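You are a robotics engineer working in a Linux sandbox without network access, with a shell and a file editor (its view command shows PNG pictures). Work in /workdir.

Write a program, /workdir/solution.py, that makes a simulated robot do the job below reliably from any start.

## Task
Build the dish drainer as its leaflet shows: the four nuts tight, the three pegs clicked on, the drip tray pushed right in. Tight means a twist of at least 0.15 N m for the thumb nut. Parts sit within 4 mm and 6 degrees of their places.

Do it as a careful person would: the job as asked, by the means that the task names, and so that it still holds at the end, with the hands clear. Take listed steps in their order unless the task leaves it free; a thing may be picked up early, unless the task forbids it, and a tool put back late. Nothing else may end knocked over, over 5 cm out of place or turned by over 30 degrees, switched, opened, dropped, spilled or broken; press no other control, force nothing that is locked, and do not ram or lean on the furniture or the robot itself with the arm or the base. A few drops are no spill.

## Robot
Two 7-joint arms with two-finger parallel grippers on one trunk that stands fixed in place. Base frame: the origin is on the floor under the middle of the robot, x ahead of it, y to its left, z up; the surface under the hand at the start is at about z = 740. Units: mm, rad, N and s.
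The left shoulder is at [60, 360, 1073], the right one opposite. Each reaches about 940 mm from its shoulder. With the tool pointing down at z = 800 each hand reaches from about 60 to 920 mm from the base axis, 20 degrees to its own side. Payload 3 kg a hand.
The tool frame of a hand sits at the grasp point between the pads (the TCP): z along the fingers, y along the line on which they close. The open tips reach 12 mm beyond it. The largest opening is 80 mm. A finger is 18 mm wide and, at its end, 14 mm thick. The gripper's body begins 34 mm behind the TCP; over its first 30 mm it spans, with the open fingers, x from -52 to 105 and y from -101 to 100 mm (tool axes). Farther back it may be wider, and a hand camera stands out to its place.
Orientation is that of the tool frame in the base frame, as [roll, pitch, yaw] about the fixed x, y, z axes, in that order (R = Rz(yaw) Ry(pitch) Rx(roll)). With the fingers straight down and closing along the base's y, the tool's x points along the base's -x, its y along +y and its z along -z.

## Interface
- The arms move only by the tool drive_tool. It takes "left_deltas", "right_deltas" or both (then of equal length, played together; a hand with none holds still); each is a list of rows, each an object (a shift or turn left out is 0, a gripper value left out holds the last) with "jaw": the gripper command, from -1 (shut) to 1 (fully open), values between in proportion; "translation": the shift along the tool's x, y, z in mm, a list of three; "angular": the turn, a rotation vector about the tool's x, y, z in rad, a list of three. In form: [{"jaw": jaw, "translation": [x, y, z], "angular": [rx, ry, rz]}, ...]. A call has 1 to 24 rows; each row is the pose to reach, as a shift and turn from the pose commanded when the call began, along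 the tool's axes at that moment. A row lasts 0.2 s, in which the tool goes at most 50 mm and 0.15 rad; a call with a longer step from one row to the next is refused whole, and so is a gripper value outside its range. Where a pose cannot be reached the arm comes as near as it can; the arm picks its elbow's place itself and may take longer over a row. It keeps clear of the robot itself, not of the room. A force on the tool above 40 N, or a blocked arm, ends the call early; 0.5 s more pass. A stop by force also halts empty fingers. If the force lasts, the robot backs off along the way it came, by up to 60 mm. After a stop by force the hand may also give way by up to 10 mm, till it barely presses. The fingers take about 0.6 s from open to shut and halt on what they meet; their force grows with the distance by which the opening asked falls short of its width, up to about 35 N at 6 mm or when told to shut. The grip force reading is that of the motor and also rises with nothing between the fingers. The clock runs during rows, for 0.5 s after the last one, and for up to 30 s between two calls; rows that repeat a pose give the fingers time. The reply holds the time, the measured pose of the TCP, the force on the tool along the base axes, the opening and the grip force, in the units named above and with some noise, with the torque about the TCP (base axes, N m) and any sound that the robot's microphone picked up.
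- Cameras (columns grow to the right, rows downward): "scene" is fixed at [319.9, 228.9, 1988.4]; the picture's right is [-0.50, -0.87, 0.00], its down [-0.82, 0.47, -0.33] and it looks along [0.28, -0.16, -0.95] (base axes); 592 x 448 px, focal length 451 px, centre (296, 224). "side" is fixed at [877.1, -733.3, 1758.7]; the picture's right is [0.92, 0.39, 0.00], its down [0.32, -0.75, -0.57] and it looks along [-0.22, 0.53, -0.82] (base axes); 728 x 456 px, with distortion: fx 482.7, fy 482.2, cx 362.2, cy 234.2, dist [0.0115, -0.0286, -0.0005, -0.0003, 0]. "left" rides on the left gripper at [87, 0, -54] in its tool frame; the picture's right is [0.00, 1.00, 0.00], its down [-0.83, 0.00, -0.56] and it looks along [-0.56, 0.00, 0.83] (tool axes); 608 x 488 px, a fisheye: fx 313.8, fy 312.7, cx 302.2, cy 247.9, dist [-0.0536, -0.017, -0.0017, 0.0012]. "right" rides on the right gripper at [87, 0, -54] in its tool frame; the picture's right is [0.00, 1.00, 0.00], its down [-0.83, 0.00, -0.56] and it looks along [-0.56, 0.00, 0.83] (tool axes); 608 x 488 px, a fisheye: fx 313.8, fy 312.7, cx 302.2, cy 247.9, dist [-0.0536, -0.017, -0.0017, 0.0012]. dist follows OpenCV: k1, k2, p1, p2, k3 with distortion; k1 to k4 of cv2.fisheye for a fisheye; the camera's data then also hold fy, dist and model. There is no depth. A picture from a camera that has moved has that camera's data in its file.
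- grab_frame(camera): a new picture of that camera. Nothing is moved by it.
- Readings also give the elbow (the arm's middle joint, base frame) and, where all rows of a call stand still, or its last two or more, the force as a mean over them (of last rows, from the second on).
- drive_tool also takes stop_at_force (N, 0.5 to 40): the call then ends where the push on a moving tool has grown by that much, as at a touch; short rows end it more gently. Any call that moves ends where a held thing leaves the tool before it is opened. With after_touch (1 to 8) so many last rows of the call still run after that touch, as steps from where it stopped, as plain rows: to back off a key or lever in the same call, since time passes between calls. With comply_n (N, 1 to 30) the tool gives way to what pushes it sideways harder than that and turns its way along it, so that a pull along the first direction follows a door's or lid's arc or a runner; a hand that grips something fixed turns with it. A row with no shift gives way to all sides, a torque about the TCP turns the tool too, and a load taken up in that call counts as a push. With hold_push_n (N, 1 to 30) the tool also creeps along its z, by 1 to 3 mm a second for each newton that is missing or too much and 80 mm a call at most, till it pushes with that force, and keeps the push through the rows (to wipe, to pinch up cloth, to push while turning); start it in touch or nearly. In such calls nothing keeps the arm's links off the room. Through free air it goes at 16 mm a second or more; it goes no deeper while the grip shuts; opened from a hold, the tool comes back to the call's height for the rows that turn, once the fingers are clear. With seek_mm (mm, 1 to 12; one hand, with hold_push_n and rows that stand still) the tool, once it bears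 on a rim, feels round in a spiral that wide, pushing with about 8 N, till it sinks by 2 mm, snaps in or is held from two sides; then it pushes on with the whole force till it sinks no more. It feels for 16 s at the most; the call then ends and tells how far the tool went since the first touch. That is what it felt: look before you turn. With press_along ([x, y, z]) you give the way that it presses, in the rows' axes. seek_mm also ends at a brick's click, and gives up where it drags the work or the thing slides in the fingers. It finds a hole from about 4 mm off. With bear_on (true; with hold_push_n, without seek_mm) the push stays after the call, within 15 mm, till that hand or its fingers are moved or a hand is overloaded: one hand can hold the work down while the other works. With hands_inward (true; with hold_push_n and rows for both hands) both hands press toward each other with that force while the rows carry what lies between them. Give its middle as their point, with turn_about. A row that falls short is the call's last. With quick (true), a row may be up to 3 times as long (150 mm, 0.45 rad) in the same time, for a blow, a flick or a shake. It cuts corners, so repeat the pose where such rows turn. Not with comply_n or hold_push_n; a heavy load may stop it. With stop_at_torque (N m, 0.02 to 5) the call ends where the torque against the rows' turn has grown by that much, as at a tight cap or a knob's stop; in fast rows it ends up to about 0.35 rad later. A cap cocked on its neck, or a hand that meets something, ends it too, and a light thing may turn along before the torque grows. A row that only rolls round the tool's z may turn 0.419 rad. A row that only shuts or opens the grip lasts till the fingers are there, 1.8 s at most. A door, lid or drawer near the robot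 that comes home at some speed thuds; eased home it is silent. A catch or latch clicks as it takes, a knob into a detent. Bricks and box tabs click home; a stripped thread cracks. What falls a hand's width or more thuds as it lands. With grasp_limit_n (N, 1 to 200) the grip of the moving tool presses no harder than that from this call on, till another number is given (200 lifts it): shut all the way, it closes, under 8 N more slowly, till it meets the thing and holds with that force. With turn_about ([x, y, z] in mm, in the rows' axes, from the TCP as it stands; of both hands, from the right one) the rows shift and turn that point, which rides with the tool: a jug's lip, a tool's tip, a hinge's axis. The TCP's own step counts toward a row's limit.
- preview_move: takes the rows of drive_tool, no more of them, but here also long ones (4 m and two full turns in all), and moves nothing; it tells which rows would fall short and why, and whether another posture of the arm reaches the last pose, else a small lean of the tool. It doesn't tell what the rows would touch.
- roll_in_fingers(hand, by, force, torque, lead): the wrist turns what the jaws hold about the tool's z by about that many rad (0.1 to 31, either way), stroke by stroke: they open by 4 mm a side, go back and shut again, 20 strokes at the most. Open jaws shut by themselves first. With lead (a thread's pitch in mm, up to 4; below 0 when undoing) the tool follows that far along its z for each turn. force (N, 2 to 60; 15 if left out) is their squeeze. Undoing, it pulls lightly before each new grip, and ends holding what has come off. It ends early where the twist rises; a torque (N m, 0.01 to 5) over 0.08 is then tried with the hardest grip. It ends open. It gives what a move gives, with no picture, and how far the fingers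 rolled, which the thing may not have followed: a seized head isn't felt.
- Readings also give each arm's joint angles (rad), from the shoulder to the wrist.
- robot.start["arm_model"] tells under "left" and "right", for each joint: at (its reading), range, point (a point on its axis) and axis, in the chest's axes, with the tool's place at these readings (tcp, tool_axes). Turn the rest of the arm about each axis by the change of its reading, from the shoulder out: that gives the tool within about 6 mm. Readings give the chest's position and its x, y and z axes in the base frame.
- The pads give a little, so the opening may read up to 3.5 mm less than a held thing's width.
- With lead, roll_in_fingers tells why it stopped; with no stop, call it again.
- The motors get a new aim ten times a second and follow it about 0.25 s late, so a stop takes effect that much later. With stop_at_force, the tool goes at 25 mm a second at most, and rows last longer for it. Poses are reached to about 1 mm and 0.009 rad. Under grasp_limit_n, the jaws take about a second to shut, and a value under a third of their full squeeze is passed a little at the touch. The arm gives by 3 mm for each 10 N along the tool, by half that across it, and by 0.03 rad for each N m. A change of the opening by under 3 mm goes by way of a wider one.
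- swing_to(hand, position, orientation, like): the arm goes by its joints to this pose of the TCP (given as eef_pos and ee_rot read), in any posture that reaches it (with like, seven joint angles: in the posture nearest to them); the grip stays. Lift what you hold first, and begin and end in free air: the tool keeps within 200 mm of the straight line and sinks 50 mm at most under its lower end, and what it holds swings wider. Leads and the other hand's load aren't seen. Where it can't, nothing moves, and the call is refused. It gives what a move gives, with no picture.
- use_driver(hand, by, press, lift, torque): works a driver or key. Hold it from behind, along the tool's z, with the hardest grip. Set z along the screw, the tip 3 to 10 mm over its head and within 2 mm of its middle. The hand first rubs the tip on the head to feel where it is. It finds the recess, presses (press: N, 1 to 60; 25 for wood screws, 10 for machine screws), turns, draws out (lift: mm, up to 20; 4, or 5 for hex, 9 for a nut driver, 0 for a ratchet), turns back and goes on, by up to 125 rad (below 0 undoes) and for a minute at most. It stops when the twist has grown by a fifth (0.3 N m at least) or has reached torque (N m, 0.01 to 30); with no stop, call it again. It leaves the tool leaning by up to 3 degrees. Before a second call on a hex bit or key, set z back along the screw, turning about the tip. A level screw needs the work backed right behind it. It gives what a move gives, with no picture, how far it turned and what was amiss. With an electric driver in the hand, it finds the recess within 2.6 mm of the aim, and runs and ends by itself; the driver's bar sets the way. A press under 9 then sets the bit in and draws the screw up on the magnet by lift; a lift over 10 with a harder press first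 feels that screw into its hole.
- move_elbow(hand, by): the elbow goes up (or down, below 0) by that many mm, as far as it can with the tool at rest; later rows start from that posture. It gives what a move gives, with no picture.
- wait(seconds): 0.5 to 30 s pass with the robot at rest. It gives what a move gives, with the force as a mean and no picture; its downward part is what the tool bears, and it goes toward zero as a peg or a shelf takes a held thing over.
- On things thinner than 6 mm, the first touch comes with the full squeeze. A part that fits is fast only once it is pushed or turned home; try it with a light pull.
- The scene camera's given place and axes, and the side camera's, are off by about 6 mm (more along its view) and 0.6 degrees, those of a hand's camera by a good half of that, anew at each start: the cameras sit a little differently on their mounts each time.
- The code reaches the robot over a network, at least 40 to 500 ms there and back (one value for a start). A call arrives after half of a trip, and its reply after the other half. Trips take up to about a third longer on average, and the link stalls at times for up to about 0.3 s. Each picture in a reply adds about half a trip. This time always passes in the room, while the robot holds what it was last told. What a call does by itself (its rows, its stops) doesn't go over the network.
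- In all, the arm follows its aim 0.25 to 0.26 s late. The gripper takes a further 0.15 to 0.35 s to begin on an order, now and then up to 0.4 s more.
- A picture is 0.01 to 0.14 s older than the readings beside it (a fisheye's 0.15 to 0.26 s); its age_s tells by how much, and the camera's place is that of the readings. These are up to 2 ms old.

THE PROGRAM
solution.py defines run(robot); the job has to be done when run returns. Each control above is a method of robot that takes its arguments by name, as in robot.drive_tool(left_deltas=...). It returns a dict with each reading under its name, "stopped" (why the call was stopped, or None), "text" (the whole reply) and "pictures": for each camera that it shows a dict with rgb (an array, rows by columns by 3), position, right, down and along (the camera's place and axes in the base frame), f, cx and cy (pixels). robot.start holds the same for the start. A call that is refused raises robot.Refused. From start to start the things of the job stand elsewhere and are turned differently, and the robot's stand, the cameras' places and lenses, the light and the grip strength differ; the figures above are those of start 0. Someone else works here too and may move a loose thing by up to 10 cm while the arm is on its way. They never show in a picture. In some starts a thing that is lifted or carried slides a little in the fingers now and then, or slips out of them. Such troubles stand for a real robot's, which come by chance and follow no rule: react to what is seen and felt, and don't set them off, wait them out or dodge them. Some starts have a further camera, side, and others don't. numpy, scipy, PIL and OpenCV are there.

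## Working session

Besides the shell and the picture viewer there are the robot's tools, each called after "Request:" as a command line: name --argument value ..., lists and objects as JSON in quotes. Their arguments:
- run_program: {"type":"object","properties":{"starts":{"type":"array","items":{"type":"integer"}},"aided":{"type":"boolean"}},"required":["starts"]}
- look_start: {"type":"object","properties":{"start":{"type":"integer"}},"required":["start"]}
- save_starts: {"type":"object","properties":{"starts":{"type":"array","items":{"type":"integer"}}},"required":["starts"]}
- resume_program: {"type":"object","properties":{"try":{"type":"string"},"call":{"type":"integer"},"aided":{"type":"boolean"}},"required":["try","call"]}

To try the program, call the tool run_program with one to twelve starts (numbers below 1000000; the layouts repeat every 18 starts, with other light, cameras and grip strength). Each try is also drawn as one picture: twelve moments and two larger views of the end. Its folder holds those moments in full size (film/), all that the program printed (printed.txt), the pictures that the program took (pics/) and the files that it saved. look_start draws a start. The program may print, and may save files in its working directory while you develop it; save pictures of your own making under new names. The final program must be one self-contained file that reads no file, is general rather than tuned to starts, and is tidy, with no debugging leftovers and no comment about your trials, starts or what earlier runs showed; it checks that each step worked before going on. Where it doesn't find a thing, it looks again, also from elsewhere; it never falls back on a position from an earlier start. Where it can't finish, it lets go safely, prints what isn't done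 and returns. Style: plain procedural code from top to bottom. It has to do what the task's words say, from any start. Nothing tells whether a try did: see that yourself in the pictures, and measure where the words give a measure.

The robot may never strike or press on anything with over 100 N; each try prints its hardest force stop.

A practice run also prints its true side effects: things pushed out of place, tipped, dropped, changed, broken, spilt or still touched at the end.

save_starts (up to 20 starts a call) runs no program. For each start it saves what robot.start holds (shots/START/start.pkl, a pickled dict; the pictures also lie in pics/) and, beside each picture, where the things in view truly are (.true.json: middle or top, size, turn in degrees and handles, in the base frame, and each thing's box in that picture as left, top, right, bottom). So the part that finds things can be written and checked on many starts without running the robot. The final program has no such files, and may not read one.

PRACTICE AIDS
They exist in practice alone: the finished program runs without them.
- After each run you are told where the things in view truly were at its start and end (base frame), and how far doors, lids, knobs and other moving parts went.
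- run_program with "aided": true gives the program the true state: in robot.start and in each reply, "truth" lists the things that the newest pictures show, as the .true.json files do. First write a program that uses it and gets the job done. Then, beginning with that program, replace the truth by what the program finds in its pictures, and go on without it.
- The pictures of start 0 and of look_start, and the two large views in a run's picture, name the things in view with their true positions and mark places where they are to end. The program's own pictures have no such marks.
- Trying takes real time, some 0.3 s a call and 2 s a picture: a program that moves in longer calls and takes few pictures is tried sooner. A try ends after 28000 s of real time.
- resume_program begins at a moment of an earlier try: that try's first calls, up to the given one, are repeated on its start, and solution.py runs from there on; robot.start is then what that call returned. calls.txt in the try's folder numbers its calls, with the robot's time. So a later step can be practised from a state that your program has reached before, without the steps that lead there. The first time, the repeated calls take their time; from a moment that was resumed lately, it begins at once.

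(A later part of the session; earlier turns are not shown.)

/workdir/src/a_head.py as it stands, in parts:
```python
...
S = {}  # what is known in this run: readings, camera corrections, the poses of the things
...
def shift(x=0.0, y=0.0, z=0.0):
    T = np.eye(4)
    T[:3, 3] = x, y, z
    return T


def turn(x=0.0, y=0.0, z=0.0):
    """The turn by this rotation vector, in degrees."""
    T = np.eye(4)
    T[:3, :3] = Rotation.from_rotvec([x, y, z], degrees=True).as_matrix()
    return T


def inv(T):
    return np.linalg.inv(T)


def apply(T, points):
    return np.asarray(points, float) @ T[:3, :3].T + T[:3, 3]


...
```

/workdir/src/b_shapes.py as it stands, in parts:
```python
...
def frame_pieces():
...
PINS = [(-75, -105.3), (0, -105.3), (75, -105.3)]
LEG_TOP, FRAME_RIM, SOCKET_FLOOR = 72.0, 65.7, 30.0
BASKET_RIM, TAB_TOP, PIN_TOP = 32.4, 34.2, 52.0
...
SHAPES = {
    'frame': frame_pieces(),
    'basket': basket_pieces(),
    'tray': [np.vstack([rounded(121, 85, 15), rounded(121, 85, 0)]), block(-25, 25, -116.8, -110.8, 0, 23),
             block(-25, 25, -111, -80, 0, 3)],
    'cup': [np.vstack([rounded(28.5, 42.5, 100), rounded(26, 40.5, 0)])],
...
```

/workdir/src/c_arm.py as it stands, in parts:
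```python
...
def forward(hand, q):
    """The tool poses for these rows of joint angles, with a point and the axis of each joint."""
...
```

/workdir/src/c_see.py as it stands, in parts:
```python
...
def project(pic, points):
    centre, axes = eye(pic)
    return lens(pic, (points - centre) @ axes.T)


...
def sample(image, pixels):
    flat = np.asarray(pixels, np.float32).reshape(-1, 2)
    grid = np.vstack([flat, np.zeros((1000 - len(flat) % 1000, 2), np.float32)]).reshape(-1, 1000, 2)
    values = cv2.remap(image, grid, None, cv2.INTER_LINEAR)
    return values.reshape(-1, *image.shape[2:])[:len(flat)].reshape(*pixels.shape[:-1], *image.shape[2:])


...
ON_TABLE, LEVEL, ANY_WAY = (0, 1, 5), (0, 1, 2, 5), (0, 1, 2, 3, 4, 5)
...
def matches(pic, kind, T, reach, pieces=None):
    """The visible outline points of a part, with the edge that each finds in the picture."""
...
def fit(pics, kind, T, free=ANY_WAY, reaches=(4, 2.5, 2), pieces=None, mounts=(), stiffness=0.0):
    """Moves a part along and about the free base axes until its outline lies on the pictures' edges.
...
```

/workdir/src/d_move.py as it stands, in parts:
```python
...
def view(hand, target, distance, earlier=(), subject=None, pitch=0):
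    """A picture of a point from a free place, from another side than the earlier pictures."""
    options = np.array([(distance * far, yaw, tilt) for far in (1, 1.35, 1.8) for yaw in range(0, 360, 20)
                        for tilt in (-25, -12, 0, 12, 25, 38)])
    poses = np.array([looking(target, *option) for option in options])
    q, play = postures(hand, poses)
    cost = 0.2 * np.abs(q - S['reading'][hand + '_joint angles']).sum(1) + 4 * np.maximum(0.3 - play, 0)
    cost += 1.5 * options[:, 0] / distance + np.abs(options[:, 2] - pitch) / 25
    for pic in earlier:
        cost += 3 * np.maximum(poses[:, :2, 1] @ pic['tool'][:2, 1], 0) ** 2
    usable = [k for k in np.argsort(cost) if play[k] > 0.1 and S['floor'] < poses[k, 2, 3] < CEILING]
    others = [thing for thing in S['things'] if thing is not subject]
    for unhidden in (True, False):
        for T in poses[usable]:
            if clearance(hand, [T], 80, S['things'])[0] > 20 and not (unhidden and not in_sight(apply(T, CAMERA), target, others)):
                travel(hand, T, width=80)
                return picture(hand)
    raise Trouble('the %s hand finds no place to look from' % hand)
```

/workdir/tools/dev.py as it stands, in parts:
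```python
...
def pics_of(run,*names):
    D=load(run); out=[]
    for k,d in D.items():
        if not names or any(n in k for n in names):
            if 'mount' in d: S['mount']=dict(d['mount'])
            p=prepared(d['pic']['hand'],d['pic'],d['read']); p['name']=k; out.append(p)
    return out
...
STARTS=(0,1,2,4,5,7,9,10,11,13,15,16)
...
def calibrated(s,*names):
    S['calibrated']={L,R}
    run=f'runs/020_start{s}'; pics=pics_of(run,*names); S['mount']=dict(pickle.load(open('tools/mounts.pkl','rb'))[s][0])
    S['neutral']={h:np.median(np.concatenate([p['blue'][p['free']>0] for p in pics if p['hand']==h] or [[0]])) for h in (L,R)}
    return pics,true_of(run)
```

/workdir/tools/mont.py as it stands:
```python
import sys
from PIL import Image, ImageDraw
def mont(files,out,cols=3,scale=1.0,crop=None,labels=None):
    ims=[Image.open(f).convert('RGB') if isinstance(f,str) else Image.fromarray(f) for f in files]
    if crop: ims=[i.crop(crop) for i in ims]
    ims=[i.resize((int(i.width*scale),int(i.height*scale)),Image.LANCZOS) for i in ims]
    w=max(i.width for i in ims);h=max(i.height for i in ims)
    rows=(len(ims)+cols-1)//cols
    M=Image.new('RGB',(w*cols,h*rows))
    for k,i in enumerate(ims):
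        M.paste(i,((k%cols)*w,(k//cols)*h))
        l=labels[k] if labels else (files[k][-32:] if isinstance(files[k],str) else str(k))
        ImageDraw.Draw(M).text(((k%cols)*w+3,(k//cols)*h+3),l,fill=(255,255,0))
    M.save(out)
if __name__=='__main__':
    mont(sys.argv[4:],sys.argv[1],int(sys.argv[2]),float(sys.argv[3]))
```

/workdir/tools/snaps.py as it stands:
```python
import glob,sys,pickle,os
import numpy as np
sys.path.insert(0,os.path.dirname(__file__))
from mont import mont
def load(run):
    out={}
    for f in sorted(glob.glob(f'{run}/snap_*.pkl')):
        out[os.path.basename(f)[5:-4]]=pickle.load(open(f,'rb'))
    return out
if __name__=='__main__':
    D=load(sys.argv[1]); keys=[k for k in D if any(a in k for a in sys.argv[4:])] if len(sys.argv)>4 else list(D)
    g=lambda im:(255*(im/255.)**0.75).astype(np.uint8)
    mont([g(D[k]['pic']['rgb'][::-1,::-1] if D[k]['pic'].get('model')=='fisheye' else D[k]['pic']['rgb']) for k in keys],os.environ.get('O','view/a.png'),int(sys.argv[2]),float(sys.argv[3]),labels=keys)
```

```bash
cd /workdir && df -h . | tail -1; du -sh runs; ls runs/020_start4/pics | head -8; ls runs/020_start4/pics | wc -l; cat runs/020_start4/pics/$(ls runs/020_start4/pics | grep json | sed -n 6p); grep -h -A1 "^held" runs/01[345]_start12/printed.txt | cut -c1-200 | head -20; python3 - <<'E'
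import sys; sys.path.insert(0,'tools')
from dev import *
st=pickle.load(open('shots/12/start.pkl','rb')); S['robot']=types.SimpleNamespace(start=st); S['reading']=st
for h in (L,R):
    T,p,a=forward(h,np.array([st[h+'_joint angles']])); print(apply(inv(T[0]),p[0])); print(st['arm_model'][h]['range'])
E
cat > /tmp/t4.py <<'E'
import sys; sys.path.insert(0,'/workdir/tools')
from dev import *
M=pickle.load(open('tools/mounts.pkl','rb'))
P={s:pics_of(f'runs/020_start{s}','survey','calib') for s in STARTS[::2]}
for rim in (65.7,66.0,66.3,66.6):
    solution.FRAME_RIM=rim; SHAPES['frame']=frame_pieces()
    zs=[];rs=[]
    for s in P:
        pics=P[s]; S['mount']=dict(M[s][0]); T=fit(pics,'frame',M[s][1],LEVEL,(3,2,2),None,(L,R))
        o=np.concatenate([(lambda m:m['offset'][m['found']])(matches(p,'frame',T,2)) for p in pics])
        zs.append(T[2,3]-740); rs.append(np.mean(np.abs(o-np.median(o))))
    print(rim,np.round(zs,1),'%.2f %.2f'%(np.mean(zs),np.std(zs)),'%.4f'%np.mean(rs))
E
python3 /tmp/t4.py
```

```text
/dev/vda        252G  2.1G   80G   3% /
656M	runs
000_left.json
000_left.png
000_right.json
000_right.png
000_scene.json
000_scene.png
000_side.json
000_side.png
50
{"position": [679.8, -449.2, 1082.9], "right": [-0.8654, 0.501, -0.0065], "down": [0.4548, 0.791, 0.4092], "along": [0.2102, 0.3513, -0.9124], "f": 313.8, "cx": 302.2, "cy": 247.9, "fy": 312.7, "dist": [-0.0536, -0.017, -0.0017, 0.0012], "model": "fisheye", "age_s": 0.199}held [ 521.63 -349.18  776.28] yaw -25.59 tilt [ 0.36 -1.38] 0.9016263245364042
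[ 522.28 -349.54  777.  ] yaw -25.11 tilt [ 0.08 -0.04]
--
held [ 635.4  -338.85  808.16] yaw -89.53 tilt [-0.38 -0.54] 0.3874244377779877
[ 640.7  -339.18  797.3 ] yaw -90.32 tilt [-0.   -0.09]
--
held [630.54 339.79 789.97] yaw -91.77 tilt [4.59 0.06] 0.9470755827682322
   T upper basket [624.0, 341.0, 817.0] -92.0 5 [782.0, 852.0]
held [630.   340.9  789.36] yaw -91.74 tilt [4.66 0.1 ] 0.9530677033067673
basket [631.89 340.61 748.  ] yaw -91.57 tilt [0. 0.] 0.9723963701621923
--
held [633.6  344.22 804.76] yaw -91.06 tilt [-4.15  0.35] 0.9660023403107584
   T upper basket [624.0, 340.0, 830.0] -92.0 4 [795.0, 865.0]
held [634.9  340.55 803.54] yaw -91.70 tilt [-4.26 -0.14] 0.9627136985467998
basket [634.22 341.89 748.  ] yaw -91.76 tilt [0. 0.] 0.9734533045239647
--
held [636.55 342.06 803.42] yaw -91.68 tilt [-4.41  0.06] 0.9595494669684246
   T upper basket [626.0, 342.0, 830.0] -92.0 4 [795.0, 865.0]
held [636.04 341.83 803.79] yaw -91.70 tilt [-4.4   0.09] 0.9581852777902669
basket [636.31 342.65 748.  ] yaw -91.80 tilt [0. 0.] 0.9788320473351917
[[ 484.11  345.89   10.37]
 [ 484.11  345.89   10.37]
 [ 447.42  325.42 -302.86]
 [ 381.24  277.38 -291.9 ]
 [  71.01   52.02 -206.99]
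 [  71.01   52.02 -206.99]
 [   0.01    0.   -100.  ]]
[[-2.86234, 2.86234], [-1.72788, 1.72788], [-2.86234, 2.86234], [0.10472, 3.03687], [-2.86234, 2.86234], [-0.57596, 3.12414], [-3.64774, 2.07694]]
[[ 466.69   69.75  -27.83]
 [ 466.69   69.75  -27.83]
 [ 527.33   79.31 -337.78]
 [ 447.25   67.35 -353.84]
 [  87.09   13.06 -207.  ]
 [  87.09   13.06 -207.  ]
 [   0.1     0.   -100.  ]]
[[-2.86234, 2.86234], [-1.72788, 1.72788], [-2.86234, 2.86234], [0.10472, 3.03687], [-2.86234, 2.86234], [-0.57596, 3.12414], [-3.64774, 2.07694]]
65.7 [0.5 0.5 0.8 1.1 1.1 0.8] 0.81 0.26 0.2551
66.0 [0.2 0.2 0.5 0.8 0.9 0.6] 0.54 0.25 0.2537
66.3 [-0.  -0.   0.2  0.6  0.6  0.4] 0.27 0.25 0.2544
66.6 [-0.3 -0.3 -0.   0.3  0.3  0.1] 0.01 0.25 0.2574
```

```bash
cd /workdir && sed -i 's/LEG_TOP, FRAME_RIM, SOCKET_FLOOR = 72.0, 65.7, 30.0/LEG_TOP, FRAME_RIM, SOCKET_FLOOR = 72.0, 66.2, 30.0/' src/b_shapes.py && ls runs/014_start12 runs/016_start12 runs/019_start12 runs/013_start12| grep snap | tr '\n' ' ' && python3 - <<'E'
import sys; sys.path.insert(0,'tools')
from dev import *
ims=[];labs=[]
for run,names in (('014',('held','over','above')),('016',('nutheld','overstud')),('019',('pegheld','overpin')),('013',('held',))):
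    for p in pics_of(f'runs/{run}_start12',*names):
        ims.append((255*(p['rgb'][::-1,::-1]/255.)**0.75).astype(np.uint8)); labs.append(p['name'])
mont(ims,'view/a.png',3,1,labels=labs)
E
```

```text
snap_001_frame.pkl snap_002_cup.pkl snap_003_held.pkl snap_004_over.pkl snap_005_placed.pkl snap_001_frame.pkl snap_002_frame.pkl snap_003_post.pkl snap_004_post.pkl snap_005_post.pkl snap_006_around.pkl snap_007_held.pkl snap_008_over.pkl snap_009_above.pkl snap_010_in.pkl snap_001_held.pkl snap_002_held.pkl snap_003_on.pkl snap_004_done.pkl snap_005_nut.pkl snap_006_nut.pkl snap_007_around.pkl snap_008_nutheld.pkl snap_009_overstud.pkl snap_010_onstud.pkl snap_001_tight.pkl snap_002_peg.pkl snap_003_peg.pkl snap_004_pegheld.pkl snap_005_overpin.pkl snap_006_onpin.pkl 
```

View /workdir/view/a.png

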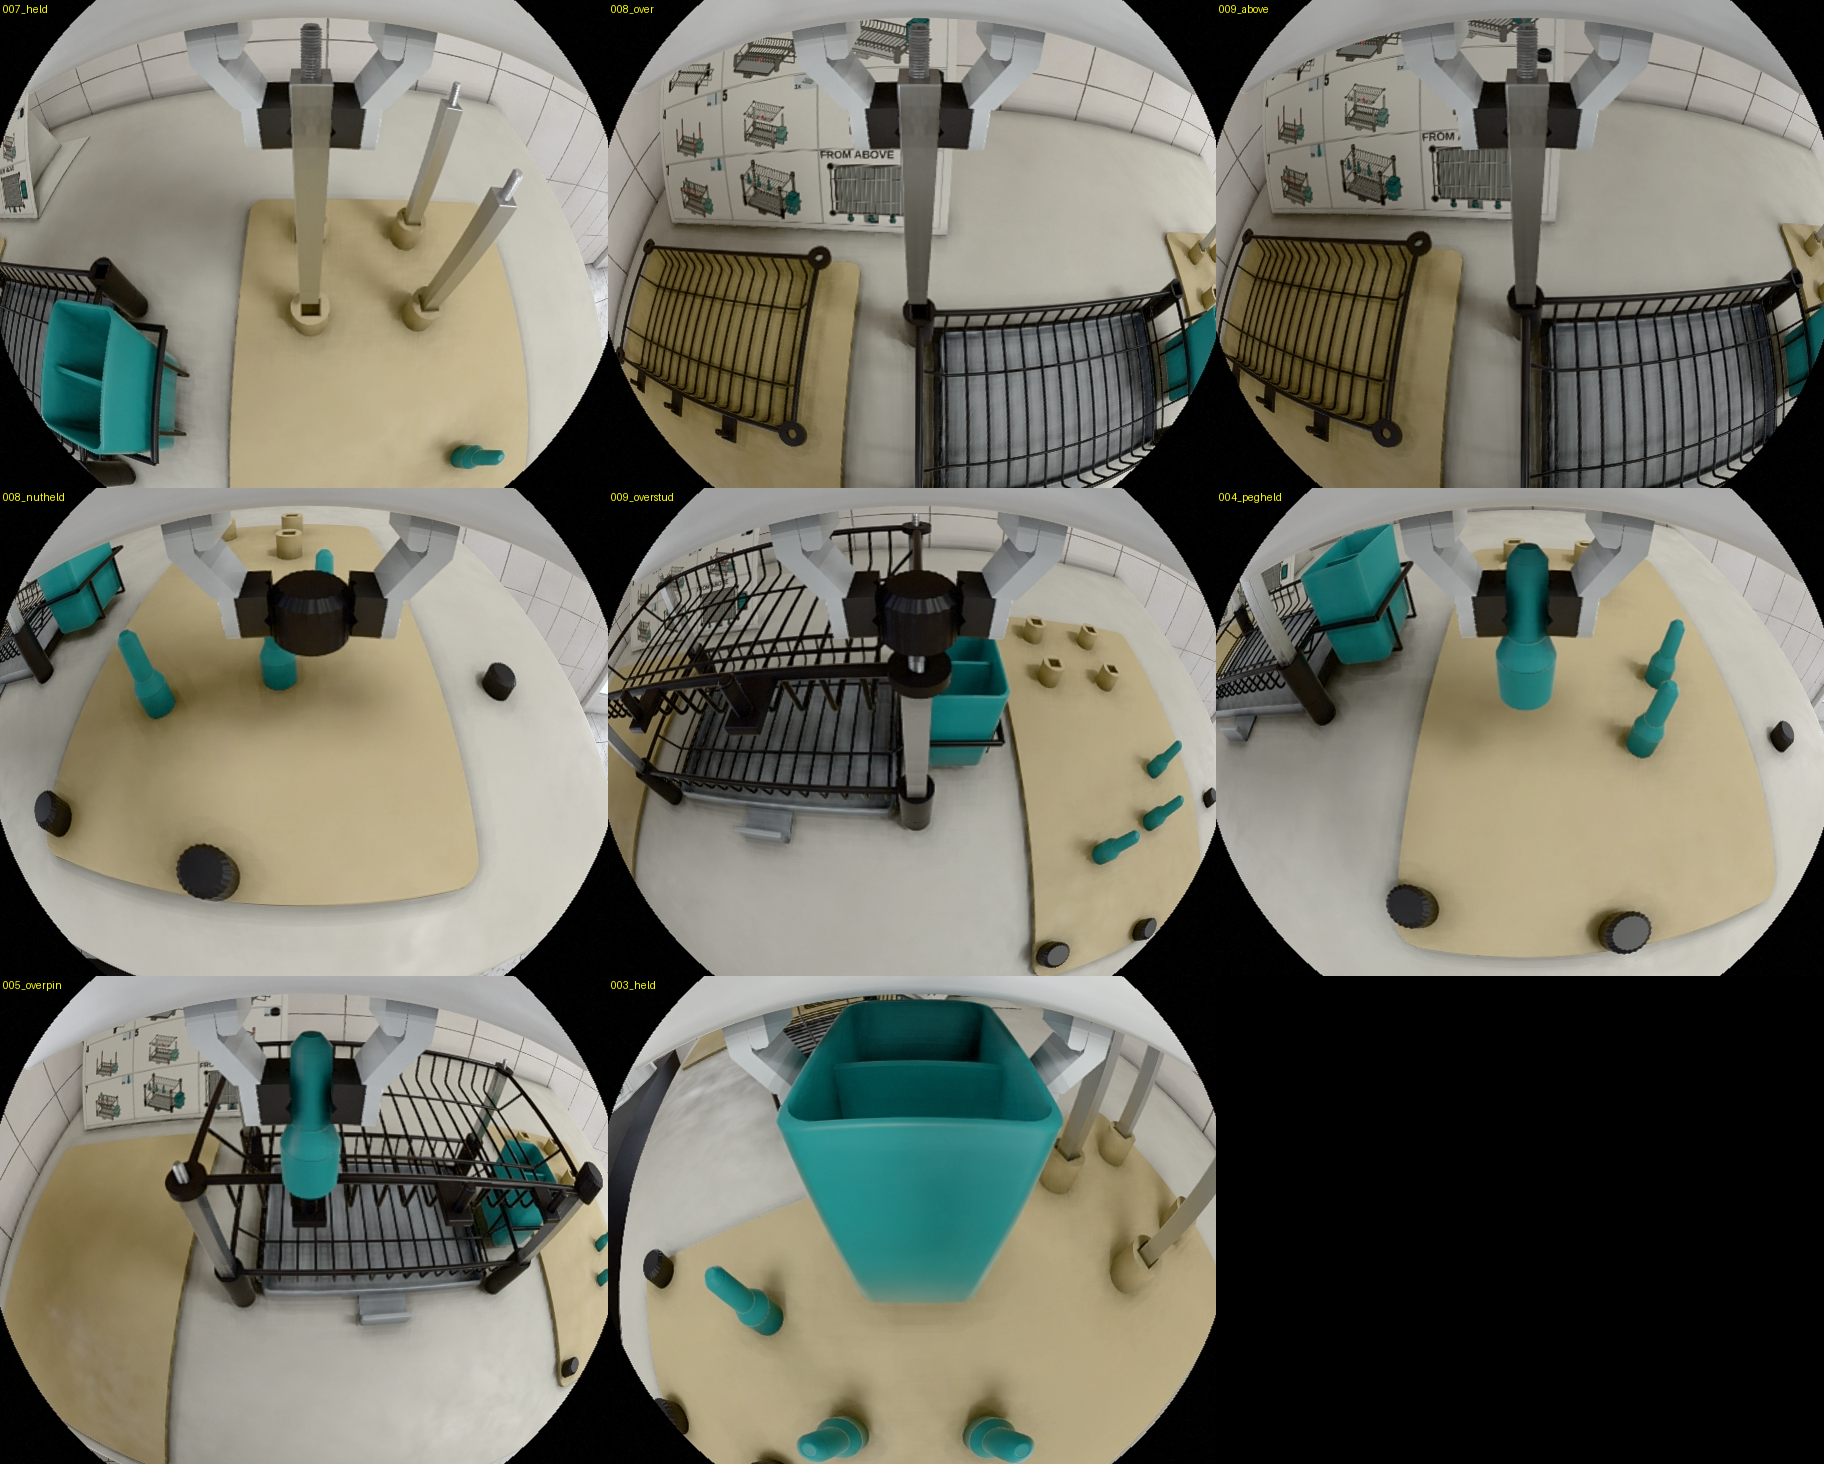

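```bash
cd /workdir && cat > /tmp/t6.py <<'E'
import sys; sys.path.insert(0,'/workdir/tools')
from dev import *
pics,TT=calibrated(0,'close0_cup')
T=shift(635.53,-512.73,748.43)@turn(x=11.16,y=1.24)@turn(z=-84.35)@shift(z=-3.5)
ims=[]
for p in pics:
    # plane y=0 of the cup
    u,v=np.meshgrid(np.arange(-40,40,.2),np.arange(110,50,-.2))
    im=sample(p['rgb'],project(p,apply(T,np.dstack([u,0*u,v])))); im=(255*(im/255.)**.6).astype(np.uint8).copy()
    for z in range(60,110,10): cv2.line(im,(0,(110-z)*5),(30,(110-z)*5),(255,0,0)); cv2.putText(im,str(z),(30,(110-z)*5+4),0,.4,(255,0,0))
    ims.append(im)
for s in range(18):
    st=pickle.load(open(f'shots/{s}/start.pkl','rb')); p=st['pictures']['scene']
    x,y=np.meshgrid(np.arange(1000,250,-2.5),np.arange(800,300,-2.5),indexing='ij'); q=(np.dstack([x,y,0*x+740])-p['position'])@np.array([p['right'],p['down'],p['along']]).T
    im=sample(p['rgb'],np.dstack([q[...,0]/q[...,2]*p['f']+p['cx'],q[...,1]/q[...,2]*p['f']+p['cy']])).copy()
    for yy in (500,600,700): cv2.line(im,(int((800-yy)/2.5),270),(int((800-yy)/2.5),300),(255,0,0))
    ims.append(im)
mont(ims[:3],'view/b.png',3,1); mont(ims[3:],'view/a.png',9,1)
a=cv2.imread('view/a.png');b=cv2.imread('view/b.png'); b=np.pad(b,((0,0),(0,a.shape[1]-b.shape[1]),(0,0))); cv2.imwrite('view/a.png',np.vstack([b,a]))
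E
python3 /tmp/t6.py
```

```text
(no output)
```

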